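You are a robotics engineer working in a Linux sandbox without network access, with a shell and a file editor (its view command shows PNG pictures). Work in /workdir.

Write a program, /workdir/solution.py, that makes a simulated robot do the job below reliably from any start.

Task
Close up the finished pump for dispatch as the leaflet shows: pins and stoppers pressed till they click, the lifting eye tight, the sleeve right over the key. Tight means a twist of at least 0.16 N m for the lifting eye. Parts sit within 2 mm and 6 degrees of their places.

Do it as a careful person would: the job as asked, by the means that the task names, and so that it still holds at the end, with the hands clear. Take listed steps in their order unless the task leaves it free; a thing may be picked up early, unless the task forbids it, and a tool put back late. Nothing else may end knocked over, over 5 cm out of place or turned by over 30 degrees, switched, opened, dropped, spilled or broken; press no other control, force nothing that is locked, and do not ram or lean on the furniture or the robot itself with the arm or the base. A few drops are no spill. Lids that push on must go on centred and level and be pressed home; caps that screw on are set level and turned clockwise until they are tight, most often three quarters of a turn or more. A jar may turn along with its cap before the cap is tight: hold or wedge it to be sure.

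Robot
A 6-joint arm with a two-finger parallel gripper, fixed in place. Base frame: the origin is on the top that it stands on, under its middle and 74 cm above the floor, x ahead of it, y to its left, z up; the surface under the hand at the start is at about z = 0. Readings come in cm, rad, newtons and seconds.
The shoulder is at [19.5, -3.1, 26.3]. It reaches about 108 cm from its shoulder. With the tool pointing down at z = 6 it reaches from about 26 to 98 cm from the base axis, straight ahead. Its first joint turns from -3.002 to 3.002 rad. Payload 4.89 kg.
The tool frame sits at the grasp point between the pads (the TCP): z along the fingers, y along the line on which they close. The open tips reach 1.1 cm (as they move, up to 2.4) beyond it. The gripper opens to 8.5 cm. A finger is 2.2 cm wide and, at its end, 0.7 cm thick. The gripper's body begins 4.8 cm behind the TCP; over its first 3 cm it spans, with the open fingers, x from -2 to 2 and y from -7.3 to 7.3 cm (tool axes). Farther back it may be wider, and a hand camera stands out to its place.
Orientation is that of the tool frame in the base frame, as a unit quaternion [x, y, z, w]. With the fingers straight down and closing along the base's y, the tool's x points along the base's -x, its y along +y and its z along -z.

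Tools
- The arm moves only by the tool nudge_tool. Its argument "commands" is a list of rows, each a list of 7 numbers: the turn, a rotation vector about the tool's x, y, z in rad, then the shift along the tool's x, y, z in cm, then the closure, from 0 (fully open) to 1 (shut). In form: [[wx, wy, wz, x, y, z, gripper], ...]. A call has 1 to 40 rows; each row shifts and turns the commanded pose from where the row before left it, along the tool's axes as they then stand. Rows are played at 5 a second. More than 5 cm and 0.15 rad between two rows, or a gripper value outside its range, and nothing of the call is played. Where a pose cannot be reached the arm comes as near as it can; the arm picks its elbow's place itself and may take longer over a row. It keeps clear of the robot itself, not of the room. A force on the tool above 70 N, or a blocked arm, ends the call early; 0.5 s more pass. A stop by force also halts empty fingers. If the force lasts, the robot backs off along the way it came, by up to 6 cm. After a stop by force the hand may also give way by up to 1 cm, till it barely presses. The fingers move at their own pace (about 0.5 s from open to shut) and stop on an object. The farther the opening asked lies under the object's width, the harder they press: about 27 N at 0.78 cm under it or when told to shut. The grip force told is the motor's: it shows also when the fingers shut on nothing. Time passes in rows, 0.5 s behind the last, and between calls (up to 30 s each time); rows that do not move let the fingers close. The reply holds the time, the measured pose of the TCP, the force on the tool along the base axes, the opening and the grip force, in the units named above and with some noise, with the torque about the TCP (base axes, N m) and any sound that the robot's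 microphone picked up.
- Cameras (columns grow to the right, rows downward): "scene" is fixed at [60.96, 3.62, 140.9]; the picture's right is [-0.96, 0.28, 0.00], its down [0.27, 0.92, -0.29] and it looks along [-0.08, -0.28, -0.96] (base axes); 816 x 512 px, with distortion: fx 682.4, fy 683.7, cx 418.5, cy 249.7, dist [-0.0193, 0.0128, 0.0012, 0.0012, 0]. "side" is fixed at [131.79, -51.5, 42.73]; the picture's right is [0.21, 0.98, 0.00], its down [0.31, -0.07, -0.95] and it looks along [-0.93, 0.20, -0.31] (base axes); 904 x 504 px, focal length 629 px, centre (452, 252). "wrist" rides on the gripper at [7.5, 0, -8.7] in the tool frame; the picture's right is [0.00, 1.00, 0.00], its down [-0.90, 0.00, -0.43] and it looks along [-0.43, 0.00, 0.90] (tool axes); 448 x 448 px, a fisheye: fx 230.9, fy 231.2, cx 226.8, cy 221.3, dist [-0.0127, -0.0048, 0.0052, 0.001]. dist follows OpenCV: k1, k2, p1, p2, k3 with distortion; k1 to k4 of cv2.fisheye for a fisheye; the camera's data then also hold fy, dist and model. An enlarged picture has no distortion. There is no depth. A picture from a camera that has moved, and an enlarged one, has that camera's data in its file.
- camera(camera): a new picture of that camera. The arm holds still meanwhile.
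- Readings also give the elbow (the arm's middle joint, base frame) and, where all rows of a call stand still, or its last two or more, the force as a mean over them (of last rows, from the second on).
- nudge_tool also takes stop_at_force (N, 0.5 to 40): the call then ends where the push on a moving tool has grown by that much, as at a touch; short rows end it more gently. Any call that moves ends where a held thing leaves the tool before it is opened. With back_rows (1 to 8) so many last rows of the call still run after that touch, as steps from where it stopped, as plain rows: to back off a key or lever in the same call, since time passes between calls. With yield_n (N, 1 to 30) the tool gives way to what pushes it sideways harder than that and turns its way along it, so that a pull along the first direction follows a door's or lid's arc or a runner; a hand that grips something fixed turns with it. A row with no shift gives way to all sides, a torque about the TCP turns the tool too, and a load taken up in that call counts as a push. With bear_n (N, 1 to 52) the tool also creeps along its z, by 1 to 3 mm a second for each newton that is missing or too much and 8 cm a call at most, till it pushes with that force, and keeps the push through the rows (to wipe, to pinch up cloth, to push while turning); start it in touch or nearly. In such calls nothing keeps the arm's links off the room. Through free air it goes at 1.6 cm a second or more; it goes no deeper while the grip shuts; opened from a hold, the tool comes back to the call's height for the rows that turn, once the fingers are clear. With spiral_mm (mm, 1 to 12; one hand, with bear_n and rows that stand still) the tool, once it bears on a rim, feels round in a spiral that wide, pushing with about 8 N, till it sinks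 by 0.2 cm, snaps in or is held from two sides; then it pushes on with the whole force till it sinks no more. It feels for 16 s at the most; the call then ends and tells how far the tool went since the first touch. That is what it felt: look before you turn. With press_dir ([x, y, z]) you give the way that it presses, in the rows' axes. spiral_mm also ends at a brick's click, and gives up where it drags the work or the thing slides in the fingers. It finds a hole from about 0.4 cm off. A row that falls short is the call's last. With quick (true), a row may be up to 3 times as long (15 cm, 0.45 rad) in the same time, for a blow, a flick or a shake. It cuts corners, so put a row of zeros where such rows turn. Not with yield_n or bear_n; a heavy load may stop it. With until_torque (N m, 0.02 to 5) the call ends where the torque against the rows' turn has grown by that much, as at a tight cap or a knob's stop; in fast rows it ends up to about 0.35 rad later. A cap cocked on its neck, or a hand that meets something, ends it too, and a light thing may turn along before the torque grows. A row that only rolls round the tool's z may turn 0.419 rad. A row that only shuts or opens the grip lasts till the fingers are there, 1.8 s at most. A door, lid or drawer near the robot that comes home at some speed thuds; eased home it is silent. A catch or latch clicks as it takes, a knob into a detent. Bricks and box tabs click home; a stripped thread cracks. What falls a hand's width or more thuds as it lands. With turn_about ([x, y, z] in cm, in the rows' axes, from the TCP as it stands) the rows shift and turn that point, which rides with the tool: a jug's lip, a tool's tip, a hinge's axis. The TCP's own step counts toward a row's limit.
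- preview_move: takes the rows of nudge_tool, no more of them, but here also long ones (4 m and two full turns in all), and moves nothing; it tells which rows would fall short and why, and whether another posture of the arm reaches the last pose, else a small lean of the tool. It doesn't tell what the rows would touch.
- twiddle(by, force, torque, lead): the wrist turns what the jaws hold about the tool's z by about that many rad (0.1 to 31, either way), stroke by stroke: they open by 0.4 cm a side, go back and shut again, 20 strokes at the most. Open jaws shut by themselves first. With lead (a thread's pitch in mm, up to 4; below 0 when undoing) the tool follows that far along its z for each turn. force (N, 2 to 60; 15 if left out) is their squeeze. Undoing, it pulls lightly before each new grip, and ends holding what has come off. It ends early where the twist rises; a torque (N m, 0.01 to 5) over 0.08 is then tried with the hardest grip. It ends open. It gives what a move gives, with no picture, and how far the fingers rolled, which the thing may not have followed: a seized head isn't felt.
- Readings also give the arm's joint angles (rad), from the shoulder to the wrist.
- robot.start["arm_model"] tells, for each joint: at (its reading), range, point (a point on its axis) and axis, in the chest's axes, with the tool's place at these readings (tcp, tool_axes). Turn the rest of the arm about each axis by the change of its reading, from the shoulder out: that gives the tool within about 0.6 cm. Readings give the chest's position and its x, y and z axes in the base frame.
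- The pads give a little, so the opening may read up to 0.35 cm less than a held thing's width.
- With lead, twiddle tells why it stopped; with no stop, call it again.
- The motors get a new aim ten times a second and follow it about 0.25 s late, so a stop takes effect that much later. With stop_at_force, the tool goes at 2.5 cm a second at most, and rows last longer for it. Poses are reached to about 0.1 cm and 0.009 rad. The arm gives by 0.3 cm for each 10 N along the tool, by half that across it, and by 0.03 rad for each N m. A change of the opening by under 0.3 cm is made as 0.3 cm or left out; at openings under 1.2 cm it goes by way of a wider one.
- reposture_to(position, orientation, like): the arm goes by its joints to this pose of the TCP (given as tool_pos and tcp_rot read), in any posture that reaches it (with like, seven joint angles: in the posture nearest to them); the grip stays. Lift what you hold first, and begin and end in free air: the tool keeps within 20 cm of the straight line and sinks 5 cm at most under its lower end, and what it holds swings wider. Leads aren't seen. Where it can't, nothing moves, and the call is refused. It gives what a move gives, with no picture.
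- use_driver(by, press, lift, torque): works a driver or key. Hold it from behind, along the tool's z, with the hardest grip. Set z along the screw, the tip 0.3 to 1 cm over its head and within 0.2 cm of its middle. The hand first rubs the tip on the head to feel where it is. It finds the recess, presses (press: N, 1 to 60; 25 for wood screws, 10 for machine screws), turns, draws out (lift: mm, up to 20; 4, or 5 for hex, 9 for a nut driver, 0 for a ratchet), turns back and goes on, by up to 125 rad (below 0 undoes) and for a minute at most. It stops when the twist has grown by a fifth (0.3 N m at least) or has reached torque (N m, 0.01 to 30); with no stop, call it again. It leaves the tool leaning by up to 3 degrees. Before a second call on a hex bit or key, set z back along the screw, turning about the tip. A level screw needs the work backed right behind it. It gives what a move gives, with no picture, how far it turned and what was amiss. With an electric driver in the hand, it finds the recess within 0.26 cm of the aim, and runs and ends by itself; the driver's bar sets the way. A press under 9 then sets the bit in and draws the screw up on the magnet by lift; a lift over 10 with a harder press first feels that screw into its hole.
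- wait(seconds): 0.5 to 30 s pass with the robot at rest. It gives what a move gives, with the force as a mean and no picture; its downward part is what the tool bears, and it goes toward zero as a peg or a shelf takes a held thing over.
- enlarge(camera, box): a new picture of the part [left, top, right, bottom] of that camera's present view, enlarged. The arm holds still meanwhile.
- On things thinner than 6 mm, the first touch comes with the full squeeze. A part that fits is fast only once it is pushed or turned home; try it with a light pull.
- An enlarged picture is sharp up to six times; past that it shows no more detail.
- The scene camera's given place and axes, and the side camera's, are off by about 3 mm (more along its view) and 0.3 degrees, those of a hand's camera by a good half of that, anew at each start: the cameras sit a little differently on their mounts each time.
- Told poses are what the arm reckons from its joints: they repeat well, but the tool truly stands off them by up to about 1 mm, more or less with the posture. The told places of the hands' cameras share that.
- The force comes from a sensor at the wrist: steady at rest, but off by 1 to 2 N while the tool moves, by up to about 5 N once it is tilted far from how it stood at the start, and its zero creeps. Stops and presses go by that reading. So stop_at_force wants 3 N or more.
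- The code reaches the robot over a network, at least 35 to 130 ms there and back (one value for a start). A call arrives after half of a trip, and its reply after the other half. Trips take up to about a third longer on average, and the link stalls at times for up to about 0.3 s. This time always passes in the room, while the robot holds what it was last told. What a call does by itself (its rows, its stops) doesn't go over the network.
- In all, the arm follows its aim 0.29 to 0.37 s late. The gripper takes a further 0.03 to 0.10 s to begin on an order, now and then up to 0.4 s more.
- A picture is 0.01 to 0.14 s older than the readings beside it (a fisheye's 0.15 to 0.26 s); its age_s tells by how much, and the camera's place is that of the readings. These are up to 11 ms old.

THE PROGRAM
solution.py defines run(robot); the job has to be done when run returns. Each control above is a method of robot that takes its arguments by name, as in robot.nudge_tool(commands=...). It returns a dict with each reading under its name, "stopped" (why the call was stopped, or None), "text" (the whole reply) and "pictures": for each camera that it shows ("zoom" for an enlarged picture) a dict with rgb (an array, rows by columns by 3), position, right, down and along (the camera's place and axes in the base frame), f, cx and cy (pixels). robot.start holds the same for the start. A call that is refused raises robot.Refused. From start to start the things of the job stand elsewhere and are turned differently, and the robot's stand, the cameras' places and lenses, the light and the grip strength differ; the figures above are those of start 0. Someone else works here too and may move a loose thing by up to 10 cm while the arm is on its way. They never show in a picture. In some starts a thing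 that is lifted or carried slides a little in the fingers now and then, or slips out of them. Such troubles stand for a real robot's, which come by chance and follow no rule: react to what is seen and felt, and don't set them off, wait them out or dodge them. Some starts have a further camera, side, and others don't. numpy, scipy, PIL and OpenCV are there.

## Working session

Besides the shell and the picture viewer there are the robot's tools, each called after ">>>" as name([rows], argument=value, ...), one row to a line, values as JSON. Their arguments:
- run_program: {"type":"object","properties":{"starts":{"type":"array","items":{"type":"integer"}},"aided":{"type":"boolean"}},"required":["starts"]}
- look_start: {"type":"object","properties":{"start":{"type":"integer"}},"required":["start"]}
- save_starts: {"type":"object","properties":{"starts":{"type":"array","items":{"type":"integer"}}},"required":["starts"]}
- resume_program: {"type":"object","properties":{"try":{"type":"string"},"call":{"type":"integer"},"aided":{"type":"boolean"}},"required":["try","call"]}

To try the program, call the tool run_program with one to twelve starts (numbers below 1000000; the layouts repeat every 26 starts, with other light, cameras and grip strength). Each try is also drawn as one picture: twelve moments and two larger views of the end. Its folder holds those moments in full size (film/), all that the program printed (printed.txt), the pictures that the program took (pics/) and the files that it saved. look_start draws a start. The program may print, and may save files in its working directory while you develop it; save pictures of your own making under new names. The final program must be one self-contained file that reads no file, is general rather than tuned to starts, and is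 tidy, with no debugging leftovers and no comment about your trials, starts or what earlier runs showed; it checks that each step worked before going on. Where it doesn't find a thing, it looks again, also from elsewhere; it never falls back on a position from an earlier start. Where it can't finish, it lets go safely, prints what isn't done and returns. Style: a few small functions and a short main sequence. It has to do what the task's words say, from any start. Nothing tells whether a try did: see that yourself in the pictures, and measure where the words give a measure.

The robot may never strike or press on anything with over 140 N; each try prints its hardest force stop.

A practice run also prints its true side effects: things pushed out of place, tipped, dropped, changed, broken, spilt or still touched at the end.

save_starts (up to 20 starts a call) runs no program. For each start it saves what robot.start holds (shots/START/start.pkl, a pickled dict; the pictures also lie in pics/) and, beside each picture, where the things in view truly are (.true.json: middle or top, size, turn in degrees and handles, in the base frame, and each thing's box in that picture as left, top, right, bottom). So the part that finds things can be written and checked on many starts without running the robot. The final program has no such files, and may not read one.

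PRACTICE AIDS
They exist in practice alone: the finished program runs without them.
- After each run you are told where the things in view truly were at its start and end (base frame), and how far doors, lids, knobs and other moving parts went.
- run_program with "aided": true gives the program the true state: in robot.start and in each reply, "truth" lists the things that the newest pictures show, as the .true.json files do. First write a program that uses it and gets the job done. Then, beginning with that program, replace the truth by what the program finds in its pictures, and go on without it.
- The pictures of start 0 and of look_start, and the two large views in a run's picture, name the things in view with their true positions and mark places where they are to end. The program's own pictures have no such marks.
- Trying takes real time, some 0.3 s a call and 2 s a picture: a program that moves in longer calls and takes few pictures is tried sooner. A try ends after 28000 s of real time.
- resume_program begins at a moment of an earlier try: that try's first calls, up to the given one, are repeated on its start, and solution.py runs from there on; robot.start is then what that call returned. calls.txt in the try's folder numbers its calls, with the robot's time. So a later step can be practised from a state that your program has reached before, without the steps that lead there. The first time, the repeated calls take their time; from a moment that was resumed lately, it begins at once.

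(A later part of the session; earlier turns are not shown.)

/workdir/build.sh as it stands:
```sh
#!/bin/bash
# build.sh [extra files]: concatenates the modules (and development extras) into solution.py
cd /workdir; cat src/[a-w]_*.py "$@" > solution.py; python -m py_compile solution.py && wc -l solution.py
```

```bash
cd /workdir && cat src/i_skills.py; cat x/log.py; cat nt.sh
```

```text
# ---------------------------------------------------------------- looking at a seat

def pump_shift(bench, picture, place, screens):
    """How the pump appears moved near the place in this picture, through the arm's small errors."""
    slack = [0.1, 0.1, 0.1, 0.002, 0.002, 0.005]
    return align(bench.assembly(), [picture], pose(place), slack, 0.3, screens)


def seal_in_view(home, pictures):
    """The seal in its port or on the port's rim; None if the port's blue ledge lies bare."""
    radius, overhang = home.shape.blocks[0].half_x + 0.1, 0
    rim = apply(home.pose @ spins(48), np.array([(radius, -0.01, 0.5), (radius, 0.01, 0.5)]))
    for picture in pictures:
        edges = nearest_edges(picture, picture.project(rim), 0.5 * picture.pixels_per_cm(home.centre))[0]
        beyond = norm((picture.place_of(edges, rim[0, 0, 2]) - home.centre)[:, :2], axis=1) - radius
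        overhang = max(overhang, np.percentile(beyond, 90))
    face, flange = (apply(home.pose, circle(radius + more, 0.45)) for more in (-0.4, 0.25))
    tint = np.mean([picture.blueness(face) - picture.blueness(flange) for picture in pictures])
    for back, picture in ((2, pictures[0]), (0, pictures[1])): note('examine', home.name, overhang, tint, thing=home, camera=picture.pose, back=back, screens=picture.screens[0].pose, w=5)  #DEV
    if overhang > 0.11:
        return best_of([home.at(home.pose @ pose(0.35 * Z))], pictures[0], radius)[1]
    return home if tint < 0.11 else None


def part_in_view(home, pictures, others):
    """The part in its seat or just above it; None if there is none."""
    kind, grain, fits = KINDS[home.name], home.shape.grain, []
    for out in np.linspace(0, kind.entry, 1 + math.ceil(kind.entry / 0.6)):
        guesses = [home.at(home.pose @ pose(out * Z) @ way)
                   for way in spins(48)[:1 if kind.fold == ROUND else 48 // kind.fold]]
        part = search(guesses, pictures[0], grid(0.7 if out else 0.2, grain), 0.6 * grain, others)
        part.pose = align([part], pictures, part.pose, [0.15, 0.15, 0.3, 0.05, 0.05, 0.1], 0.35, others) @ part.pose
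        fits.append((np.mean([match(part, picture, others) for picture in pictures]), part))
    score, part = surest(fits)
    for back, picture in ((2, pictures[0]), (0, pictures[1])): note('examine', home.name, score, match(part, picture, others), np.array([f[0] for f in fits]), (inv(home.pose) @ part.pose)[:3, 3], turn_between(home.pose, part.pose), thing=part, camera=picture.pose, back=back, screens=picture.screens[0].pose, w=1)  #DEV
    return part if score > kind.sure and (inv(home.pose) @ part.pose)[2, 3] > -0.25 else None


def examine(arm, bench, seat):
    """The part that lies in or on the seat, as seen from two sides; None if there is none."""
    home = bench.part_at(seat)
    pictures = two_views(arm, home.centre, home.shape.radius, [*bench.things(), home])
    for picture in pictures:
        picture.pose = inv(pump_shift(bench, picture, home.centre, [home])) @ picture.pose
    return seal_in_view(home, pictures) if 'seal' in seat.name else part_in_view(home, pictures, bench.assembly())


def misfit(bench, seat, part):
    """How far the part is off its seat: sideways, outward, and in its turn."""
    home = bench.part_at(seat)
    offset = (part.centre - home.centre) @ home.pose[:3, :3]
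    turns = np.array([turn_between(home.pose @ spin, part.pose) for spin in spins(seat.fold)])
    return norm(offset[:2]), offset[2], norm(turns * (1, 1, seat.fold < ROUND), axis=1).min()


def is_home(bench, seat, part):
    return part is not None and np.all(np.less(misfit(bench, seat, part), (0.25, 0.2, 0.11)))


def is_started(bench, seat, part):
    """Whether the part has found its seat, and only has to be nudged, pressed or screwed home."""
    limits = (2 if 'seal' in seat.name else 0.3, KINDS[seat.name].caught + 0.1, 0.2)
    return part is not None and seat.name in FASTENERS and np.all(np.less(misfit(bench, seat, part), limits))


# ---------------------------------------------------------------- fetching a part

def free_spots(bench, part):
    """A few places on the bench, within easy reach, with much room round them."""
    places = apply(bench.pump.pose, grid(WORK_AREA, 2)) * (1, 1, 0)
    hull = cv2.convexHull(np.float32(bench.ground))
    inside = np.array([cv2.pointPolygonTest(hull, (x, y), True) for x, y, _ in places])
    room = np.minimum(distances(bench.things(but=part), places + 0.3 * Z, 10), inside + part.shape.radius + 2)
    merit = room - 0.25 * (abs(norm((places - SHOULDER)[:, :2], axis=1) - 60) - 12).clip(0)
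    merit[(room < part.shape.radius + 1) | (inside < 0)] = -np.inf
    chosen = []
    while merit.max() > -np.inf and len(chosen) < 4:
        chosen.append(places[merit.argmax()])
        merit[norm(places - chosen[-1], axis=1) < 8] = -np.inf
    return chosen


def choose(bench, seat, shunned):
    """The part that is easiest to bring to this seat, or that is in its way, and the plan for it."""
    goals = bench.pump.pose @ seat.pose @ spins(seat.fold)
    parts = [part for part in bench.loose if part.name == seat.name]
    parts = list(filter(is_on_pump, parts)) or parts
    options = [(part, direct_plan(part, goals, bench.things(but=part), shunned)) for part in parts]
    if not any(plan and plan.cost < 7 + plan.hold.risk for _, plan in options):
        options += [(part, detour_plan(part, goals, bench.things(but=part), free_spots(bench, part), shunned))
                    for part in parts]
    options = [(part, plan) for part, plan in options if plan]
    if not options:
        bench.mistakes += [part.centre for part in parts]
        raise Setback(f'no {seat.name} is to be had')
    return min(options, key=lambda option: option[1].cost)


def in_fingers(arm, part, hold, grip):
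    """The part in the tool's frame, once the fingers have centred it and perhaps squashed it."""
    held = part.at(inv(arm.pose) @ part.pose)
    held.pose[1, 3] = inv(grip)[1, 3]
    if hold.soft:
        held.shape = seal_shape(hold.width / 2, (arm.opening + 0.15) / hold.width)
        held.pose = frame(unit(np.cross(Y, held.pose[:3, 2])), held.pose[:3, 2], held.pose[:3, 3])
    return held


def approach(arm, bench, part, plan):
    """Hovers over the part and corrects its pose; returns whether it lies as the plan takes it to."""
    arm.grip(plan.hold.wide)
    arm.travel(hover(part.pose @ plan.grip), bench.things())
    picture, others = arm.hand_picture(part.centre, part.shape.radius + 1.2), bench.things(but=part)
    (score, expected), (better, moved) = best_of([part], picture, 0.25, others), refit(part, picture, others)
    is_moved = better > max(score + 0.1, KINDS[part.name].sure)
    note('hover', part.name, score, expected.centre - part.centre, 'MOVED' if is_moved else '', better, thing=moved if is_moved else expected, tool=arm.pose, w=arm.opening)  #DEV
    if not is_moved and score < 0.8 * KINDS[part.name].sure:
        bench.loose.remove(part)
        bench.mistakes.append(part.centre)
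        raise Setback(f'the {part.name} is not where it was')
    part.pose = moved.pose if is_moved else expected.pose
    return not is_moved


def pick_up(arm, bench, part, plan):
    tool, arm.clicked = part.pose @ plan.grip, False
    bench.loose.remove(part)
    arm.settle(hover(tool, 0.25))
    if arm.feel(tool, 5, 0.2) < 0.2:
        arm.grip(plan.hold.shut)
        arm.held, arm.hold = in_fingers(arm, part, plan.hold, plan.grip), plan.hold
    note('gripped', arm.opening, arm.squeeze, plan.hold.width, (inv(tool) @ arm.pose)[:3, 3], bool(arm.held))  #DEV
    if not arm.is_holding():
        let_go(arm, plan.hold)
        raise Setback(f'the fingers missed the {part.name}')
    arm.move(way_out(part) @ arm.pose)
    check_grip(arm)


def let_go(arm, hold):
    """Opens the fingers and draws back."""
    arm.held = None
    arm.grip(hold.wide)
    arm.move(hover(arm.pose))


def check_grip(arm):
    if not arm.is_holding():
        raise Setback(f'the {arm.held.name} slipped out of the fingers')


def lay_down(arm, bench, lie):
    part, tool = Thing(arm.held.name, SHAPES[arm.held.name], lie), lie @ inv(arm.held.pose)
    tool = raised(tool, max(0, 0.1 - pad_corners(tool, arm.hold.gripped)[:, 2].min()))
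    arm.travel(raised(tool, 3), bench.things())
    check_grip(arm)
    arm.move(raised(tool, 1.5))
    arm.feel(tool, 4)
    let_go(arm, arm.hold)
    locate(arm, bench, part.name, part.centre)


def put_aside(arm, bench):
    """Lays the held part on a free spot, tilted as little as its lie on the bench allows."""
    grip, name = inv(arm.held.pose), arm.held.name
    upright = resting(name, turn_between(pose(), pose(turn=PI * Y) @ arm.held.pose))
    for lies in (ways_to_lie(name, KINDS[name].rests), [upright]):
        ways = ways_down(lies, arm.hold, grip, free_spots(bench, arm.held), bench.things())
        if ways:
            return lay_down(arm, bench, ways[0][1])
    raise Setback(f'there is no room to put the {name} down')


def fetch(arm, bench, seat, shunned):
    """Gets a part for the seat into the hand, by way of a better place if need be; returns its goal."""
    for _ in range(6):
        for part in bench.loose:
            if part.name == seat.name == 'sleeve' and not is_on_pump(part):
                find_mouth(arm, bench, part)
        part, plan = choose(bench, seat, shunned)
        note('PLAN', seat.name, plan.cost, plan.seated, part.centre, 'width', plan.hold.width, 'tilts', np.degrees(np.arccos(-np.array([(part.pose @ plan.grip)[2, 2], (plan.goal @ plan.grip)[2, 2]]).clip(-1, 1))).round())  #DEV
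        if approach(arm, bench, part, plan):
            shunned.append(part.pose @ plan.grip)
            pick_up(arm, bench, part, plan)
            if plan.seated:
                return plan.goal
            lay_down(arm, bench, plan.goal)
    raise Setback(f'the {seat.name} does not come to lie well')


# ---------------------------------------------------------------- fitting a part

def find_in_hand(arm, picture, screens):
    """The held part as the picture shows it: near where it was gripped, unless it has plainly slid."""
    part, grain = arm.held.at(arm.pose @ arm.held.pose), arm.held.shape.grain
    pads = arm.pose @ pose((tip_reach(arm.opening) - 0.5) * Z)
    score, steady = refined(part, picture, pads, [0.2, 0.1, 0.05, 0.02, 0.03, 0.04], 0.35, screens)
    offsets, fits = grid(1, grain) @ pads[:3, [0, 2, 1]].T, []
    for angle in np.linspace(-0.6, 0.6, 9):
        swung = steady.at(pads @ pose(turn=angle * Y) @ inv(pads) @ steady.pose)
        fit, swung = placed(swung, picture, offsets, 0.6 * grain, screens)
        fits.append((fit - 0.4 * abs(angle), swung))
    better, slid = refined(surest(fits)[1], picture, pads, [0.2, 0.03, 0.2, 0.02, 0.1, 0.04], 0.2, screens)
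    note('hand', part.name, score, (inv(pads) @ steady.pose @ inv(part.pose) @ pads)[:3, 3], turn_between(pads, steady.pose @ inv(part.pose) @ pads), 'SLID' if score < 0.3 else 'slid', better, (inv(pads) @ slid.pose @ inv(part.pose) @ pads)[:3, 3], turn_between(pads, slid.pose @ inv(part.pose) @ pads), arm.squeeze, thing=steady, held=arm.held, tool=arm.pose, w=arm.opening)  #DEV
    if max(score, better - 0.15) < 0.3:
        raise Setback(f'the {part.name} does not lie well in the fingers')
    return steady if score >= 0.3 else slid


def line_up(arm, bench, goal):
    """Looks at the held part before its seat: corrects its pose in the hand and returns the seat's."""
    arm.travel(goal @ pose((KINDS[arm.held.name].entry + LOOKOUT) * Z) @ inv(arm.held.pose), bench.things())
    check_grip(arm)
    part = arm.held.at(arm.pose @ arm.held.pose)
    picture = arm.hand_picture((part.centre + goal[:3, 3]) / 2, part.shape.radius + 3)
    part = find_in_hand(arm, picture, bench.assembly())
    arm.held.pose = inv(arm.pose) @ part.pose
    note('pump', (pump_shift(bench, picture, goal[:3, 3], [part]) @ goal)[:3, 3] - goal[:3, 3])  #DEV
    return pump_shift(bench, picture, goal[:3, 3], [part]) @ goal


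def try_in(arm, goal):
    """Feels the held part into its seat, as far as the fingers can take it; returns whether it went."""
    kind, grip, inward = KINDS[arm.held.name], inv(arm.held.pose), -goal[:3, 2]
    short = shortfall(arm.held.name, arm.hold, grip)

    def is_in():
        note('in', (inv(goal) @ arm.pose @ arm.held.pose)[:3, 3], short, arm.force, bool(arm.stopped), arm.clicked, arm.squeeze)  #DEV
        check_grip(arm)
        *aside, out = (inv(goal) @ arm.pose @ arm.held.pose)[:3, 3]
        return norm(aside) < 0.5 and out < max(kind.caught, short + 0.15)

    if short > kind.short[1] + 0.3:
        raise Setback(f'the {arm.held.name} has slid too far in the fingers')
    arm.settle(goal @ pose((kind.entry + 0.6) * Z) @ grip)
    arm.feel(goal @ pose((short - GIVE * kind.push) * Z) @ grip, max(4, kind.push))
    if kind.push and not is_in():
        arm.bear(inward, kind.push, 3, spiral_mm=4)
        note('SPIRAL', arm.text[-130:])  #DEV
    if is_in() and kind.push and short < 0.1:
        arm.bear(inward, kind.push, 12, yield_n=2)
    if is_in():
        return True
    arm.move(goal @ pose((kind.entry + LOOKOUT) * Z) @ grip)
    return False


def set_in(arm, bench, goal):
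    if not any(try_in(arm, line_up(arm, bench, goal)) for _ in range(3)):
        raise Setback(f'the {arm.held.name} does not go in')
    let_go(arm, arm.hold)


def centre_seal(arm, bench, seat):
    """Nudges a seal that has stayed on its port's rim to the middle, from two sides in turn."""
    if not is_started(bench, seat, seal := examine(arm, bench, seat)) or is_home(bench, seat, seal):
        return seal
    home, hold = bench.part_at(seat), KINDS[seat.name].holds[1]
    tools = np.array([tool for _, tool in grasps(home.at(home.pose @ pose(0.5 * Z)), [hold])])
    costs, way = visit_cost(tools, hold, home.centre, bench.things()), unit((seal.centre - home.centre) * (1, 1, 0))
    for _ in range(2):
        tool = tools[np.argmin(costs - 10 * abs(tools[:, :3, 1] @ way))]
        arm.grip(hold.width + 2.6)
        arm.travel(raised(tool, 2), bench.things())
        arm.feel(tool, 4)
        arm.grip(hold.width - 0.15)
        let_go(arm, hold)
        way = tool[:3, 0]
    return examine(arm, bench, seat)


def press(arm, bench, seat):
    """Presses a pin or a stopper with the shut fingertips until it clicks home."""
    part = bench.part_at(seat)
    top = apply(part.pose, part.shape.corners.max(0) * Z[None])[0]
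    tools, _ = viewpoints(top, tip_reach(0), bench.things(), [0, 0.25, -0.25])
    tools = np.array([raised(tool, 1.1 * abs(tool[2, 0])) for tool in tools])
    costs = crowding(raised(tools, 0.1), hand_balls(0), bench.things()) + crowding(hover(tools), hand_balls(0), [])
    tool = tools[np.argmin(costs + 20 * abs(tools[:, 2, 0]) + 0.2 * norm(tools - arm.pose, axis=(1, 2)))]
    arm.grip(0)
    arm.travel(raised(tool, 3), [*bench.things(), part])
    arm.settle(raised(tool, 1.5))
    for force in (26, 38):
        out = arm.feel(raised(tool, -GIVE * force - 0.4), force) - GIVE * force - 0.4
        note('press', out, arm.force, bool(arm.stopped), arm.clicked, abs(tool[2, 0]))  #DEV
        if out < 0.2 and arm.clicked:
            break
    arm.move(raised(tool, 3))
    if out >= 0.2:
        raise Setback(f'the {seat.name} sticks before it clicks')
    return examine(arm, bench, seat)


def screw_in(arm, bench, seat):
    """Turns the eye, half a turn at a time, until it is tight."""
    eye = examine(arm, bench, seat)
    if not is_started(bench, seat, eye):
        raise Setback('the eye does not stand in its hole')
    home = bench.part_at(seat)
    across = eye.pose[:3, 0] @ home.pose[:3, :2]
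    eye.pose = home.pose @ pose(misfit(bench, seat, eye)[1] * Z, math.atan2(across[1], across[0]) * Z)
    tool = next(tool for _, tool in grasps(eye, KINDS['eye'].holds[:1]))
    roll = joints(tool)[0, 5]
    start = (roll + PI / 2) % PI - PI / 2             # the wrist's angle at which the first stroke begins
    tool = tool @ pose(turn=(start - roll) * Z)
    arm.grip(5.2)
    arm.travel(raised(tool, 4), [*bench.things(), eye])
    for _ in range(24):
        arm.settle(tool)
        arm.grip(0)
        rows = math.ceil((PI / 2 - start) / 0.085)
        arm.send([(0, 0, (PI / 2 - start) / rows, 0, 0, 0)] * rows, bear_n=3, until_torque=0.25)
        note('stroke', arm.pose[:3, 3], arm.opening, arm.force, arm.torque, (arm.stopped or '')[:50])  #DEV
        arm.aim, tight = arm.pose, 'torque' in (arm.stopped or '')
        tool = raised(tool, arm.pose[2, 3] - tool[2, 3]) @ pose(turn=(-PI / 2 - start) * Z)
        start = -PI / 2
        arm.grip(5.2)
        if tight:
            arm.move(raised(arm.pose, 4))
            return examine(arm, bench, seat)
        arm.move(tool @ pose(turn=PI / 2 * Z))
    raise Setback('the eye does not get tight')


FASTENERS = {'large seal': centre_seal, 'small seal': centre_seal, 'pin': press, 'stopper': press, 'eye': screw_in}


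# ---------------------------------------------------------------- the job

def free_hand(arm, bench):
    if arm.is_holding():
        put_aside(arm, bench)
    arm.held = None


def regroup(arm, bench, seat):
    """After a setback: frees the hand and looks for the parts anew; returns the one at the seat, if any."""
    place = first_hit(arm.pose[:3, 3], arm.pose[:3, 3] * (1, 1, 0), bench.things())
    free_hand(arm, bench)
    bench.loose = [thing for thing in bench.loose if not is_on_pump(thing)]
    part = examine(arm, bench, seat)
    if part is None:
        review(arm, bench, seat.name, place)
    return part


def fill(arm, bench, seat):
    """Fills one seat, trying anew where something goes wrong; returns whether it is filled."""
    shunned, fastened = [], False
    for attempt in range(12):
        try:
            part = regroup(arm, bench, seat) if attempt else None
            if part is None and all(thing.name != seat.name for thing in bench.loose):
                print(f'{seat.name}: there is none to be found')
                break
            if not is_home(bench, seat, part) and (fastened or not is_started(bench, seat, part)):
                fastened = False
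                bench.loose += [part] if part else []
                set_in(arm, bench, fetch(arm, bench, seat, shunned))
            fastened = True
            part = FASTENERS.get(seat.name, examine)(arm, bench, seat)
            if not is_home(bench, seat, part):
                raise Setback(f'the {seat.name} does not sit right')
            bench.fitted.append(part.at(inv(bench.pump.pose) @ part.pose))
            return True
        except (Setback, arm.robot.Refused) as trouble:
            print(f'{seat.name}: {trouble}')
    return False


def run(robot):
    arm, bench, todo = Arm(robot), None, list(SEATS)
    try:
        bench = take_stock(arm)
        while todo and fill(arm, bench, todo[0]):
            todo.pop(0)
        free_hand(arm, bench)
        stand_by(arm, bearing(bench.pump.centre) + 1, bench.things())
    except (Setback, robot.Refused) as trouble:
        print(trouble)
    print('Not fitted: ' + ', '.join(seat.name for seat in todo) if todo else 'The pump is closed up.')


import pickle, time, traceback, base64
class Logged:
    def __init__(s, robot):
        s._r, s.start, s.Refused = robot, dict(robot.start), robot.Refused
        s.log = [('start', {}, s.pack(robot.start))] * (1 + (RESUME['call'] if 'RESUME' in globals() else 0))
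    def pack(s, reply):
        out = {k: v for k, v in reply.items() if k != 'pictures'}; out['pictures'] = {}
        for k, p in (reply.get('pictures') or {}).items():
            out['pictures'][k] = {**{a: b for a, b in p.items() if a != 'rgb'}}
        return out
    def __getattr__(s, name):
        def call(**kw):
            reply = getattr(s._r, name)(**kw); s.log.append((name, kw, s.pack(reply))); return reply
        return call
NOTES, LINES = [], []
def note(*a, **k):
    NOTES.append((len(ROBOT.log) - 1, a, plain(k)))
    LINES.append(' '.join([f'[{len(ROBOT.log) - 1}]', *[str(np.round(x, 2) if isinstance(x, (float, np.ndarray)) else x) for x in a]]))
_print = print
def print(*a): _print(f'[{len(ROBOT.log) - 1}]', *a); note('PRINT', *map(str, a))
def plain(x):
    if isinstance(x, Thing):
        b = x.shape.blocks[0]
        return ('thing', x.name, x.pose.copy(), (b.half_x, b.half_y, b.at[1, 1]))
    if isinstance(x, (list, tuple)): return [plain(y) for y in x]
    if isinstance(x, dict): return {k: plain(v) for k, v in x.items()}
    return x.copy() if isinstance(x, np.ndarray) else x
def unplain(x):
    if isinstance(x, (list, tuple)) and len(x) >= 3 and isinstance(x[0], str) and x[0] == 'thing':
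        shape = Shape(1, plain=[Block(x[3][0], x[3][1], 1, 0, 14)]) if x[1] == 'bin' else seal_shape(x[3][0], x[3][2]) if 'seal' in x[1] and len(x) > 3 else SHAPES.get(x[1])
        return Thing(x[1], shape, x[2])
    if isinstance(x, (list, tuple)): return [unplain(y) for y in x]
    if isinstance(x, dict): return {k: unplain(v) for k, v in x.items()}
    return x
_fill, _take_stock, _run, ALL_SEATS = fill, take_stock, run, list(SEATS)
def fill(arm, bench, seat):
    lenses = {k: {**{a: b for a, b in p.items() if a != 'rgb'}, 'shape': p['rgb'].shape} for k, p in ROBOT.start['pictures'].items()}
    note('STATE', ALL_SEATS.index(seat), seat.name, round(time.process_time()), state=dict(arm={k: v for k, v in vars(arm).items() if k not in ('robot', 'hold')}, bench=vars(bench), lenses=lenses))
    if 'RESUME' in globals() and ALL_SEATS.index(seat) > RESUME['last']: raise KeyboardInterrupt
    return _fill(arm, bench, seat)
_scan, _hunt, SURVEYS = scan, hunt, []
def scan(arm, bench):
    n = len(ROBOT.log); _scan(arm, bench); SURVEYS.append(len(ROBOT.log) - n)
    note('SCAN', SURVEYS[-1], 'lacks', [k for k in KINDS if bench.lacks(k)], round(time.process_time()))
def hunt(arm, bench, near):
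    n = len(ROBOT.log); _hunt(arm, bench, near); SURVEYS.append(len(ROBOT.log) - n)
    note('SURVEY', SURVEYS[-1], 'lacks', [k for k in KINDS if bench.lacks(k)], round(time.process_time()))
    if sum(SURVEYS) > 400: print('too many surveys'); raise KeyboardInterrupt
def take_stock(arm):
    if 'RESUME' not in globals(): return _take_stock(arm)
    state = unplain(RESUME['state']); vars(arm).update(state['arm']); bench = Bench(**state['bench'])
    if 'experiment' in globals(): experiment(arm, bench); raise KeyboardInterrupt
    return bench
def run(robot):
    global ROBOT
    np.set_printoptions(precision=3, suppress=True, linewidth=200)
    ROBOT = Logged(robot); t0 = time.process_time()
    if 'RESUME' in globals():
        ROBOT.start = dict(tool_pos=[0, 0, 0], tcp_rot=[0, 0, 0, 1], ft_force=[0] * 3, torque=[0] * 3, gripper_width=0, gripper_force=0, pictures={k: {**p, 'rgb': np.zeros(p['shape'])} for k, p in RESUME['state']['lenses'].items()})
        del SEATS[:RESUME['seat']]
    if 'ONLY' in globals(): SEATS[:] = [ALL_SEATS[i] for i in ONLY]
    try:
        _run(ROBOT)
    except KeyboardInterrupt: pass
    except Exception:
        print(traceback.format_exc()[-900:])
    finally:
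        pickle.dump((ROBOT.log, NOTES), open('log.pkl', 'wb')); open('notes.txt', 'w').write('\n'.join(LINES) + '\n'); _print('calls', len(ROBOT.log), 'cpu', round(time.process_time() - t0))
#!/bin/bash
# nt.sh RUN START FROM TO : notes between two calls
awk -v a=$3 -v b=$4 '{n=substr($1,2)+0} /^\[/{on=(n>=a&&n<=b)} on' /workdir/runs/$(printf %03d $1)_start$2/notes.txt | grep -v confirm | uniq | cut -c1-${5:-170}
```

```bash
cd /workdir && ./build.sh x/log.py && cp -r src /tmp/src_c8
```

```text
1934 solution.py
```

>>> run_program(starts=[40,41,42,43,44,45,46,47])

```text
start 40: the program ran to its end; ended at 2738 s after 961 calls; force stops 1, the hardest at 70 N; side effects: none; picture: runs/029_start40/film.png
truly, at the start (base frame, cm): large port seal middle [55.5, -24.5, 1.7], turned 13.0 degrees; large port cover middle [26.8, -18.0, 1.5], turned -89.0 degrees; small port seal middle [61.7, -23.1, 1.7], turned 13.0 degrees; small port cover middle [38.7, -15.2, 1.5], turned -174.0 degrees; shaft key middle [66.6, -22.0, 1.9], turned 13.0 degrees; shaft sleeve middle [27.9, -2.5, 2.5], turned 96.0 degrees; push pin middle [82.8, -21.5, 1.9], turned 0.0 degrees; push pin middle [88.5, -26.3, 0.7], turned 100.0 degrees; push pin middle [105.1, -11.7, 0.7], turned -22.0 degrees; push pin middle [77.1, -21.2, 0.7], turned -28.0 degrees; push pin middle [84.5, -8.0, 0.7], turned 88.0 degrees; push pin middle [94.7, -6.5, 0.7], turned -120.0 degrees; dust stopper middle [66.9, 0.0, 1.1], turned -139.0 degrees; dust stopper middle [87.2, 6.0, 1.1], turned -36.0 degrees; lifting eye middle [99.0, -17.6, 0.9], turned 0.0 degrees; seal rest middle [60.5, -23.4, 0.7], turned 13.0 degrees
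truly, at the end (base frame, cm): large port seal middle [67.2, -9.5, 12.9], turned 2.0 degrees; large port cover middle [26.8, -18.0, 1.5], turned -89.0 degrees; small port seal middle [61.7, -23.1, 1.7], turned 13.0 degrees; small port cover middle [38.7, -15.2, 1.5], turned -174.0 degrees; shaft key middle [66.6, -22.0, 1.9], turned 13.0 degrees; shaft sleeve middle [27.9, -2.5, 2.5], turned 96.0 degrees; push pin middle [82.6, -21.5, 1.9], turned 0.0 degrees; push pin middle [88.5, -26.3, 0.7], turned 100.0 degrees; push pin middle [105.1, -11.7, 0.7], turned -22.0 degrees; push pin middle [77.1, -21.2, 0.7], turned -28.0 degrees; push pin middle [84.5, -8.0, 0.7], turned 88.0 degrees; push pin middle [94.7, -6.5, 0.7], turned -120.0 degrees; dust stopper middle [66.9, 0.0, 1.1], turned -139.0 degrees; dust stopper middle [87.2, 6.0, 1.1], turned -36.0 degrees; lifting eye middle [99.0, -17.7, 0.9], turned 0.0 degrees; low stacking crate middle [11.0, 31.0, 5.5], turned 1.0 degrees
[212] small seal: the fingers missed the small seal
[262] small seal: the fingers missed the small seal
[307] small seal: the small seal is not where it was
[961] too many surveys
calls 962 cpu 1152

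start 41: the program ran to its end; ended at 2007 s after 958 calls; force stops 0; side effects: none; picture: runs/029_start41/film.png
truly, at the start (base frame, cm): large port seal middle [61.1, -22.6, 1.7], turned -11.0 degrees; large port cover middle [29.5, -24.1, 1.5], turned -143.0 degrees; small port seal middle [67.4, -23.9, 1.7], turned -11.0 degrees; small port cover middle [35.5, 1.1, 1.5], turned 31.0 degrees; shaft key middle [72.3, -24.8, 1.9], turned -11.0 degrees; shaft sleeve middle [24.9, -7.3, 2.5], turned 165.0 degrees; push pin middle [84.1, -26.8, 0.7], turned -31.0 degrees; push pin middle [90.1, -24.3, 0.7], turned 79.0 degrees; push pin middle [93.4, -28.4, 0.7], turned -82.0 degrees; push pin middle [78.3, -15.5, 0.7], turned 170.0 degrees; push pin middle [85.6, -11.8, 0.7], turned 155.0 degrees; push pin middle [98.8, -12.3, 0.7], turned 16.0 degrees; dust stopper middle [84.0, -4.5, 1.1], turned 45.0 degrees; dust stopper middle [88.7, -2.3, 1.1], turned -1.0 degrees; lifting eye middle [100.1, -27.8, 0.9], turned 66.0 degrees; leaflet middle [64.3, 22.7, 13.3], turned 19.0 degrees
truly, at the end (base frame, cm): large port seal middle [67.2, -9.6, 12.9], turned 153.0 degrees; large port cover middle [67.2, -9.5, 13.9], turned 179.0 degrees; small port seal middle [55.2, -9.5, 12.9], turned 87.0 degrees; small port cover middle [55.2, -9.5, 13.9], turned 1.0 degrees; shaft key middle [72.3, -24.8, 1.9], turned -11.0 degrees; shaft sleeve middle [24.9, -7.3, 2.5], turned 165.0 degrees; push pin middle [65.4, -6.0, 13.5], turned 136.0 degrees; push pin middle [90.1, -24.3, 0.7], turned 79.0 degrees; push pin middle [65.4, -13.0, 13.5], turned -90.0 degrees; push pin middle [55.2, -12.4, 13.5], turned -168.0 degrees; push pin middle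 [69.0, -13.0, 13.5], turned -90.0 degrees; push pin middle [69.0, -6.0, 13.5], turned -150.0 degrees; dust stopper middle [84.0, -4.5, 1.1], turned 45.0 degrees; dust stopper middle [88.7, -2.3, 1.1], turned -1.0 degrees; lifting eye middle [100.1, -27.8, 0.9], turned 66.0 degrees; pin stand middle [88.5, -19.5, 1.1], turned 0.0 degrees
[113] large cover: the fingers missed the large cover
[262] pin: the arm was stopped: stopped in row 6: the held thing left the tool; the commanded pose is now the measured one
[329] pin: the arm was stopped: stopped in row 29: the held thing left the tool; the commanded pose is now the measured one
[379] pin: the fingers missed the pin
[405] pin: the fingers missed the pin
[426] pin: the pin is not where it was
[447] pin: the pin is not where it was
[468] pin: the pin is not where it was
[489] pin: the pin is not where it was
[510] pin: the pin is not where it was
[741] pin: the pin is not where it was
[958] too many surveys
calls 959 cpu 767

start 42: the program ran to its end; ended at 1185 s after 516 calls; force stops 0; side effects: none; picture: runs/029_start42/film.png
truly, at the start (base frame, cm): large port seal middle [49.7, -8.3, 1.7], turned -5.0 degrees; large port cover middle [20.9, -2.9, 1.5], turned -47.0 degrees; small port seal middle [56.1, -8.8, 1.7], turned -5.0 degrees; small port cover middle [34.3, 1.1, 1.5], turned -86.0 degrees; shaft key middle [61.1, -9.2, 1.9], turned -5.0 degrees; shaft sleeve middle [32.1, 15.4, 2.5], turned 77.0 degrees; push pin middle [77.3, -13.2, 0.7], turned -23.0 degrees; push pin middle [84.1, -11.0, 0.7], turned -161.0 degrees; push pin middle [99.3, -9.1, 0.7], turned 60.0 degrees; push pin middle [75.7, -7.2, 0.7], turned 46.0 degrees; push pin middle [86.2, 2.3,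 0.7], turned 13.0 degrees; push pin middle [90.4, -2.5, 1.9], turned 0.0 degrees; dust stopper middle [87.4, 15.5, 1.1], turned -159.0 degrees; dust stopper middle [90.8, 9.1, 1.1], turned -72.0 degrees; lifting eye middle [99.3, -12.8, 0.9], turned 152.0 degrees
truly, at the end (base frame, cm): large port seal middle [67.2, 5.5, 12.9], turned 2.0 degrees; large port cover middle [67.2, 5.5, 13.9], turned 0.0 degrees; small port seal middle [55.2, 5.6, 12.9], turned 104.0 degrees; small port cover middle [55.2, 5.5, 13.9], turned -180.0 degrees; shaft key middle [46.8, 5.5, 7.8], turned 0.0 degrees; shaft sleeve middle [46.9, 5.5, 6.1], turned 0.0 degrees; push pin middle [65.4, 9.0, 13.5], turned 150.0 degrees; push pin middle [55.2, 2.6, 13.5], turned 167.0 degrees; push pin middle [55.2, 8.4, 13.5], turned 46.0 degrees; push pin middle [69.0, 9.0, 13.5], turned 135.0 degrees; push pin middle [69.0, 2.0, 13.5], turned -76.0 degrees; push pin middle [65.4, 2.0, 13.5], turned 45.0 degrees; dust stopper middle [73.6, 3.4, 13.4], turned -145.0 degrees; dust stopper middle [73.6, 7.6, 13.4], turned -147.0 degrees; lifting eye middle [60.8, 5.5, 14.7], turned -146.0 degrees; low stacking crate middle [11.0, 46.0, 5.5], turned 1.0 degrees
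[189] pin: the fingers missed the pin
[516] The pump is closed up.
calls 517 cpu 176

start 43: the program ran to its end; ended at 1751 s after 700 calls; force stops 0; side effects: none; picture: runs/029_start43/film.png
truly, at the start (base frame, cm): large port seal middle [37.4, -45.5, 1.7], turned -57.0 degrees; large port cover middle [21.8, -12.4, 1.5], turned -61.0 degrees; small port seal middle [40.9, -50.8, 1.7], turned -57.0 degrees; small port cover middle [22.7, -30.7, 1.5], turned -94.0 degrees; shaft key middle [43.6, -55.0, 1.9], turned -57.0 degrees; shaft sleeve middle [30.7, -6.1, 2.5], turned 55.0 degrees; push pin middle [54.2, -67.5, 1.9], turned -53.0 degrees; push pin middle [56.5, -70.5, 1.9], turned -53.0 degrees; push pin middle [58.8, -73.6, 1.9], turned -53.0 degrees; push pin middle [46.4, -61.1, 0.7], turned -130.0 degrees; push pin middle [65.9, -70.0, 0.7], turned 35.0 degrees; push pin middle [70.7, -76.7, 0.7], turned -152.0 degrees; dust stopper middle [71.8, -50.2, 1.1], turned 148.0 degrees; dust stopper middle [67.4, -55.4, 1.1], turned 146.0 degrees; lifting eye middle [68.9, -72.8, 0.9], turned 84.0 degrees; finished pump middle [46.3, -38.5, 6.6], turned -45.0 degrees
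truly, at the end (base frame, cm): large port seal middle [51.5, -43.6, 12.9], turned 108.0 degrees; large port cover middle [51.4, -43.6, 13.9], turned 135.0 degrees; small port seal middle [43.0, -35.1, 12.9], turned 57.0 degrees; small port cover middle [42.9, -35.2, 13.9], turned -45.0 degrees; shaft key middle [37.0, -29.3, 7.9], turned 135.0 degrees; shaft sleeve middle [37.0, -29.3, 6.2], turned -45.0 degrees; push pin middle [47.7, -44.8, 13.5], turned 15.0 degrees; push pin middle [52.6, -39.9, 13.5], turned -104.0 degrees; push pin middle [50.2, -47.4, 13.5], turned -36.0 degrees; push pin middle [40.9, -37.2, 13.5], turned -119.0 degrees; push pin middle [45.0, -33.1, 13.5], turned -73.0 degrees; push pin middle [55.2, -42.4, 13.5], turned -105.0 degrees; dust stopper middle [57.4, -46.6, 13.4], turned 121.0 degrees; dust stopper middle [54.5, -49.6, 13.4], turned -138.0 degrees; lifting eye middle [46.9, -39.1, 14.7], turned -44.0 degrees; low stacking crate middle [40.3, 24.8, 5.5], turned -44.0 degrees
[84] large cover: the fingers missed the large cover
[117] large cover: the arm was stopped: out of reach
[435] eye: the arm was stopped: stopped in row 7: the held thing left the tool; the commanded pose is now the measured one
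[575] key: the arm was stopped: stopped in row 11: the held thing left the tool; the commanded pose is now the measured one
[622] key: the key does not sit right
[663] sleeve: the arm was stopped: stopped in row 21: the held thing left the tool; the commanded pose is now the measured one
[700] The pump is closed up.
calls 701 cpu 387

start 44: the program ran to its end; ended at 2758 s after 990 calls; force stops 0; side effects: none; picture: runs/029_start44/film.png
truly, at the start (base frame, cm): large port seal middle [50.9, -23.2, 1.7], turned 10.0 degrees; large port cover middle [19.2, -9.9, 1.5], turned -173.0 degrees; small port seal middle [57.2, -22.0, 1.7], turned 10.0 degrees; small port cover middle [37.2, -13.4, 1.5], turned 165.0 degrees; shaft key middle [62.1, -21.1, 1.9], turned 10.0 degrees; shaft sleeve middle [38.9, -1.3, 2.5], turned -64.0 degrees; push pin middle [74.9, -25.0, 0.7], turned -134.0 degrees; push pin middle [87.7, -27.0, 0.7], turned -129.0 degrees; push pin middle [94.1, -27.4, 0.7], turned 173.0 degrees; push pin middle [84.7, -9.3, 0.7], turned 2.0 degrees; push pin middle [87.4, -4.6, 0.7], turned 83.0 degrees; push pin middle [99.8, -11.6, 0.7], turned -92.0 degrees; dust stopper middle [81.4, -3.4, 1.1], turned 97.0 degrees; dust stopper middle [93.0, -4.4, 1.1], turned -66.0 degrees; lifting eye middle [99.4, -24.4, 0.9], turned -122.0 degrees; finished pump middle [60.0, -9.5, 6.6], turned 0.0 degrees
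truly, at the end (base frame, cm): large port seal middle [67.2, -9.5, 12.9], turned 3.0 degrees; large port cover middle [67.2, -9.5, 13.9], turned -180.0 degrees; small port seal middle [55.3, -9.5, 12.9], turned 86.0 degrees; small port cover middle [55.2, -9.5, 13.9], turned 180.0 degrees; shaft key middle [46.8, -9.5, 7.8], turned 180.0 degrees; shaft sleeve middle [46.9, -9.5, 6.1], turned 0.0 degrees; push pin middle [55.2, -12.4, 13.5], turned -89.0 degrees; push pin middle [65.4, -13.0, 13.5], turned -90.0 degrees; push pin middle [69.0, -6.0, 13.5], turned -60.0 degrees; push pin middle [65.4, -6.0, 13.5], turned 133.0 degrees; push pin middle [55.2, -6.6, 13.5], turned 30.0 degrees; push pin middle [69.0, -13.0, 13.5], turned -91.0 degrees; dust stopper middle [73.6, -11.6, 13.4], turned 126.0 degrees; dust stopper middle [73.6, -7.4, 13.4], turned -81.0 degrees; lifting eye middle [60.8, -9.5, 14.7], turned -148.0 degrees
[215] small seal: the arm was stopped: stopped in row 1: the held thing left the tool; the commanded pose is now the measured one
[242] small seal: the small seal does not sit right
[271] small seal: the small seal does not go in
[617] eye: the fingers missed the eye
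[740] key: the fingers missed the key
[762] key: the arm was stopped: stopped in row 5: the held thing left the tool; the commanded pose is now the measured one
[784] key: the fingers missed the key
[806] key: the fingers missed the key
[827] key: the fingers missed the key
[849] key: the fingers missed the key
[870] key: the fingers missed the key
[892] key: the fingers missed the key
[933] key: the fingers missed the key
[990] The pump is closed up.
calls 991 cpu 916

start 45: the program ran to its end; ended at 1710 s after 680 calls; force stops 0; side effects: none; picture: runs/029_start45/film.png
truly, at the start (base frame, cm): large port seal middle [57.2, -24.5, 1.7], turned 2.0 degrees; large port cover middle [26.8, -14.6, 1.5], turned 10.0 degrees; small port seal middle [63.6, -24.2, 1.7], turned 2.0 degrees; small port cover middle [37.7, -19.5, 1.5], turned -137.0 degrees; shaft key middle [68.6, -24.0, 1.9], turned 2.0 degrees; shaft sleeve middle [47.5, 4.0, 2.5], turned -137.0 degrees; push pin middle [74.3, -21.8, 0.7], turned 136.0 degrees; push pin middle [81.3, -29.7, 0.7], turned -167.0 degrees; push pin middle [103.2, -11.2, 0.7], turned 17.0 degrees; push pin middle [82.8, -17.5, 1.9], turned 0.0 degrees; push pin middle [86.6, -17.5, 1.9], turned 0.0 degrees; push pin middle [75.0, -26.8, 0.7], turned -99.0 degrees; dust stopper middle [83.9, -4.3, 1.1], turned 35.0 degrees; dust stopper middle [88.2, 5.5, 1.1], turned -127.0 degrees; lifting eye middle [98.2, -15.7, 0.9], turned 163.0 degrees; leaflet middle [54.1, 25.2, 13.3], turned 2.0 degrees
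truly, at the end (base frame, cm): large port seal middle [67.3, -9.5, 12.9], turned -179.0 degrees; large port cover middle [67.2, -9.5, 13.9], turned 0.0 degrees; small port seal middle [55.2, -9.5, 12.9], turned -95.0 degrees; small port cover middle [55.2, -9.5, 13.9], turned 180.0 degrees; shaft key middle [46.8, -9.5, 7.8], turned 1.0 degrees; shaft sleeve middle [46.9, -9.5, 6.1], turned 0.0 degrees; push pin middle [55.2, -12.4, 13.5], turned -95.0 degrees; push pin middle [69.0, -6.0, 13.5], turned 29.0 degrees; push pin middle [55.2, -6.6, 13.5], turned -15.0 degrees; push pin middle [65.4, -13.0, 13.5], turned 45.0 degrees; push pin middle [65.4, -6.0, 13.5], turned -75.0 degrees; push pin middle [69.0, -13.0, 13.5], turned -90.0 degrees; dust stopper middle [73.6, -11.6, 13.4], turned 81.0 degrees; dust stopper middle [73.6, -7.4, 13.4], turned -171.0 degrees; lifting eye middle [60.8, -9.5, 14.7], turned -175.0 degrees
[168] small seal: the small seal is not where it was
[254] small cover: the fingers missed the small cover
[680] The pump is closed up.
calls 681 cpu 458

start 46: the program ran to its end; ended at 1750 s after 537 calls; force stops 0; side effects: cell dispatch crate was pushed out of place; picture: runs/029_start46/film.png
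truly, at the start (base frame, cm): large port seal middle [66.6, 0.4, 1.7], turned 178.0 degrees; large port cover middle [90.7, -0.6, 1.5], turned 91.0 degrees; small port seal middle [60.2, 0.7, 1.7], turned 178.0 degrees; small port cover middle [79.9, -2.7, 1.5], turned -175.0 degrees; shaft key middle [55.2, 0.8, 1.9], turned 178.0 degrees; shaft sleeve middle [91.0, -14.8, 2.5], turned 170.0 degrees; push pin middle [40.5, 6.1, 0.7], turned 165.0 degrees; push pin middle [48.8, 5.6, 0.7], turned 26.0 degrees; push pin middle [32.8, 6.9, 0.7], turned 154.0 degrees; push pin middle [39.0, -10.5, 0.7], turned 127.0 degrees; push pin middle [43.1, -1.9, 0.7], turned 106.0 degrees; push pin middle [33.0, -16.2, 0.7], turned -38.0 degrees; dust stopper middle [42.9, -24.6, 1.1], turned -142.0 degrees; dust stopper middle [36.3, -23.4, 1.1], turned -172.0 degrees; lifting eye middle [25.6, -6.9, 0.9], turned 76.0 degrees; finished pump middle [60.0, -10.5, 6.6], turned 180.0 degrees
truly, at the end (base frame, cm): large port seal middle [66.3, 0.5, 1.7], turned 178.0 degrees; large port cover middle [90.7, -0.6, 1.5], turned 91.0 degrees; small port seal middle [60.2, 0.7, 1.7], turned 178.0 degrees; small port cover middle [79.9, -2.7, 1.5], turned -175.0 degrees; shaft key middle [55.2, 0.8, 1.9], turned 178.0 degrees; shaft sleeve middle [91.0, -14.8, 2.5], turned 170.0 degrees; push pin middle [40.5, 6.1, 0.7], turned 165.0 degrees; push pin middle [48.8, 5.6, 0.7], turned 26.0 degrees; push pin middle [32.8, 6.9, 0.7], turned 154.0 degrees; push pin middle [39.0, -10.5, 0.7], turned 127.0 degrees; push pin middle [43.1, -1.9, 0.7], turned 106.0 degrees; push pin middle [33.0, -16.2, 0.7], turned -38.0 degrees; dust stopper middle [42.9, -24.6, 1.1], turned -142.0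 degrees; dust stopper middle [36.3, -23.4, 1.1], turned -172.0 degrees; lifting eye middle [25.6, -6.9, 0.9], turned 76.0 degrees; seal rest middle [61.4, 0.6, 0.7], turned 178.0 degrees
[226] large seal: the arm was stopped: out of reach
[390] large seal: the large seal slipped out of the fingers
[537] too many surveys
calls 538 cpu 1281

start 47: the program ran to its end; ended at 1315 s after 594 calls; force stops 0; side effects: none; picture: runs/029_start47/film.png
truly, at the start (base frame, cm): large port seal middle [56.4, -39.6, 1.7], turned 139.0 degrees; large port cover middle [69.2, -71.9, 1.5], turned -55.0 degrees; small port seal middle [51.6, -35.3, 1.7], turned 139.0 degrees; small port cover middle [64.2, -44.9, 1.5], turned 153.0 degrees; shaft key middle [47.9, -32.0, 1.9], turned 139.0 degrees; shaft sleeve middle [57.9, -61.1, 2.5], turned -19.0 degrees; push pin middle [33.7, -21.4, 0.7], turned 109.0 degrees; push pin middle [26.3, -19.5, 0.7], turned 16.0 degrees; push pin middle [28.2, -8.9, 1.9], turned 138.0 degrees; push pin middle [40.4, -28.3, 0.7], turned -2.0 degrees; push pin middle [42.1, -22.6, 0.7], turned -151.0 degrees; push pin middle [25.6, -11.9, 1.9], turned 138.0 degrees; dust stopper middle [20.0, -30.8, 1.1], turned 163.0 degrees; dust stopper middle [21.7, -16.5, 1.1], turned 129.0 degrees; lifting eye middle [24.0, -7.9, 3.6], turned -132.0 degrees; finished pump middle [42.1, -42.8, 6.6], turned 135.0 degrees
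truly, at the end (base frame, cm): large port seal middle [37.0, -37.6, 12.9], turned 11.0 degrees; large port cover middle [37.0, -37.7, 13.9], turned -45.0 degrees; small port seal middle [45.5, -46.1, 12.9], turned 55.0 degrees; small port cover middle [45.4, -46.2, 13.9], turned 135.0 degrees; shaft key middle [51.4, -52.1, 7.8], turned 135.0 degrees; shaft sleeve middle [51.3, -52.0, 6.1], turned 135.0 degrees; push pin middle [38.2, -33.9, 13.5], turned -44.0 degrees; push pin middle [47.5, -44.1, 13.5], turned -15.0 degrees; push pin middle [40.7, -36.5, 13.5], turned 105.0 degrees; push pin middle [43.4, -48.2, 13.5], turned -55.0 degrees; push pin middle [33.2, -38.9, 13.5], turned -137.0 degrees; push pin middle [35.8, -41.4, 13.5], turned 105.0 degrees; dust stopper middle [33.9, -31.7, 13.4], turned 148.0 degrees; dust stopper middle [31.0, -34.6, 13.4], turned 115.0 degrees; lifting eye middle [41.5, -42.2, 14.7], turned -142.0 degrees
[169] large cover: the fingers missed the large cover
[594] The pump is closed up.
calls 595 cpu 247
```

```bash
cd /workdir && ./nt.sh 29 40 0 340 200 | cut -c1-200 | head -90; cat vw.py | head -60
```

```text
[3] leaflet 0.47 [56.73 15.88  0.  ]
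[15] pump [60.07 -9.54 -0.01] [0.11 0.04 0.19]
[131] SCAN 116 lacks ['eye'] 281
[135] rank 64
[135] free 0.1 [96.23 18.96  3.57] plain [0. 0.]
[135] locate eye 0.0 [96.23 18.96  3.57] [ 0.02  0.18 -0.98]
[137] rank 35
[137] free -0.29 [18.91 21.    0.48] plain [0. 0.]
[137] locate eye 0.0 [17.11 20.2   0.95] [ 0.98  0.   -0.21]
[139] rank 35
[139] free -0.25 [10.66 20.99  0.52] plain [0. 0.]
[139] locate eye 0.0 [ 8.86 20.19  0.95] [ 0.98  0.   -0.21]
[141] rank 35
[141] free -0.31 [22.09 22.21  0.46] plain [0. 0.]
[141] locate eye 0.0 [20.29 21.41  0.95] [ 0.98  0.   -0.21]
[145] rank 49
[145] free 0.08 [93.55 19.89  3.09] plain [ 0. -0.]
[145] locate eye 0.0 [92.75 20.49  0.95] [ 0.92 -0.33 -0.21]
[149] rank 5
[149] free 0.25 [ 30.76 -19.79   2.69] plain [0.1  0.08]
[149] locate eye 0.15 [ 30.76 -19.79   2.69] [0.18 0.18 0.97]
[153] rank 35
[153] free 0.2 [ 77.08 -21.42   2.49] plain [0.06 0.09]
[153] locate eye 0.1 [ 77.08 -21.42   2.49] [ 0.44  0.88 -0.2 ]
[155] leads eye [60.07 -9.54 -0.01] 48 [(np.float64(0.17), np.float64(63.0), np.float64(-23.0), np.float64(1.0))]
[159] rank 7
[159] free 0.51 [ 61.5  -22.91   3.13] plain [0.17 0.16]
[159] locate eye 0.41 [ 61.5  -22.91   3.13] [-0.16  0.25  0.96]
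[163] rank 10
[163] free 0.37 [66.96 -9.46 12.99] plain [0. 0.]
[163] locate eye 0.27 [66.96 -9.46 12.99] [ 0.28 -0.41  0.87]
[167] rank 4
[167] free 0.46 [55.18 -9.46 13.93] plain [0. 0.]
[167] locate eye 0.36 [55.18 -9.46 13.93] [-0.08 -0.06  1.  ]
[169] leads eye [43.07 -9.55 -0.01] 19 [(np.float64(0.14), np.float64(50.0), np.float64(-11.0), np.float64(6.0))]
[173] rank 38
[173] free 0.25 [48.72 -9.62  6.86] plain [-0.    0.04]
[173] locate eye 0.15 [48.72 -9.62  6.86] [-0.89  0.33 -0.32]
[177] rank 31
[177] free 0.32 [48.12 -9.09  7.05] plain [-0.02  0.04]
[177] locate eye 0.22 [48.12 -9.09  7.05] [-1.   -0.03 -0.08]
[181] rank 6
[181] free 0.26 [48.05 -9.51  9.26] plain [0.02 0.04]
[181] locate eye 0.16 [48.05 -9.51  9.26] [-0.2   0.    0.98]
[183] leads eye [ 60.08 -26.54  -0.01] 33 [(np.float64(0.4), np.float64(62.0), np.float64(-23.0), np.float64(1.0))]
[187] rank 7
[187] free 0.56 [ 61.56 -23.02   2.96] plain [0.17 0.16]
[187] locate eye 0.46 [ 61.56 -23.02   2.96] [-0.12  0.2   0.97]
[187] SURVEY 56 lacks [] 563
[187] STATE 0 large seal 563
[187] PLAN large seal 1.07 True [ 55.46 -24.57   1.64] width 4.8 tilts [0. 0.]
[190] hover large seal 0.93 [0.03 0.03 0.  ]  0.93
[194] gripped 3.47 0.9 4.8 [0.04 0.04 0.04] True
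[197] hand large seal 0.71 [-0.   -0.05  0.  ] [-0. -0. -0.] slid 0.72 [-0.13 -0.05  0.18] [-0.   -0.03 -0.  ] 0.7
[197] pump [ 0.   -0.02  0.05]
[199] in [0.01 0.03 1.1 ] 1.13 [-0.6 -0.7 -1.6] False False 1.0
[205] examine large seal 0.01 0.0061719418
[205] STATE 1 small seal 565
[205] PLAN small seal 12.6 True [ 99.35 -18.5    0.19] width 3.4 tilts [30. 30.]
[208] hover small seal 0.69 [-0.31  0.04  0.  ]  0.7
[210] gripped 3.97 0.4 3.4 [ 0.42  0.06 -1.45] False
[212] PRINT small seal: the fingers missed the small seal
[216] examine small seal 0.02 0.21805811
[236] rank 5
[236] free 0.56 [ 61.62 -22.97   2.92] plain [0.24 0.18]
[236] locate eye 0.46 [ 61.62 -22.97   2.92] [-0.06  0.22  0.97]
[238] leads small seal [ 96.69 -19.85   0.  ] 42 [(np.float64(0.78), np.float64(99.0), np.float64(-19.0), np.float64(0.0))]
[242] rank 4
[242] free 0.49 [ 99.09 -18.15   0.59] plain [0.42 0.3 ]
[242] locate small seal 0.42 [ 99.04 -18.49   0.18] [0. 0. 1.]
[246] rank 26
[246] free -0.23 [95.99 -9.76  1.22] plain [-0.01 -0.01]
[246] locate small seal -0.01 [96.67 -9.13  0.19] [0. 0. 1.]
[250] rank 26
[250] free 0.22 [ 85.09 -15.56   2.14] plain [ 0.09 -0.17]
[250] locate small seal 0.12 [ 85.09 -15.56   2.14] [-0.18  0.98 -0.01]
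[254] SCAN 4 lacks [] 606
[254] SURVEY 0 lacks [] 606
[254] PLAN small seal 13.22 True [ 99.4  -18.5    0.19] width 3.4 tilts [30. 30.]
[257] hover small seal 0.74 [-0.55 -0.01  0.  ]  0.74
[260] gripped 3.97 0.1 3.4 [ 0.27 -0.03 -1.35] False
[262] PRINT small seal: the fingers missed the small seal
[266] examine small seal 0.03 0.21690679
[286] rank 5
[286] free 0.55 [ 61.62 -22.97   2.96] plain [0.2  0.17]
[286] locate eye 0.45 [ 61.62 -22.97   2.96] [-0.06  0.24  0.97]
[288] leads small seal [ 97.4 -16.2   0. ] 36 [(np.float64(0.79), np.float64(99.0), np.float64(-18.0), np.float64(0.0))]
[292] rank 4
[292] free 0.62 [ 98.92 -18.48   0.76] plain [0.44 0.54]
[292] locate small seal 0.54 [ 98.84 -18.5    0.2 ] [0. 0. 1.]
"""vw.py RUN START 'tags or call numbers' [cols] [size] : overlays of the logged pictures -> v/a.png"""
from dev import *
def pictures(r,s):
    L,N=getlog(r,s); N=unplain(N); M=E=pose(); F=[]
    for i,a,k in N:
        if 'mount' in k: M,E=k['mount'],k['scene']
        if 'state' in k: M,E=k['state']['arm']['mount_error'],k['state']['arm']['scene_error']; F=k['state']['bench']['fitted']
        if 'pump' in k: k['fitted']=[f.at(k['pump']@f.pose) for f in F] if isinstance(k['pump'],np.ndarray) else []
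        if 'camera' in k:
            i=[j for j in range(i,0,-1) if L[j][0]=='enlarge'][k['back']//2]
            yield i,a,k,Picture(shot_of(L[i]),k['camera'],[fingers(k['screens'],k['w'])])
        elif 'thing' in k and L[i][0]=='enlarge':
            sh=shot_of(L[i]); wrist=L[i][1]['camera']=='wrist'
            p=Picture(sh,campose(sh)@M if wrist else E@campose(sh),[fingers(k['tool'],k['w'])] if 'tool' in k else [])
            yield i,a,k,p
if __name__=='__main__':
    want=sys.argv[3].split(','); size=int(sys.argv[5]) if len(sys.argv)>5 else 448; ims=[]
    for s in sys.argv[2].split(','):
      for i,a,k,p in pictures(sys.argv[1],s):
        if any(w==str(i) or (not w.isdigit() and ' '.join(str(x) for x in a[:2]).startswith(w)) for w in want):
            T=[k['thing']]+([thing('pump',k['pump']),*k['fitted']] if 'pump' in k else []); kk=size/min(p.size)
            im=draw(p,T,T,k=kk); x=(im.shape[1]-size)//2; ims.append(label(im[:size,x:x+size],f'{s}:{i} {a[0]} {a[1] if isinstance(a[1],str) else ""} {[round(float(x),2) for x in a if isinstance(x,float)][:1]}'))
    sheet(ims,int(sys.argv[4]) if len(sys.argv)>4 else 4,'v/a.png')
```

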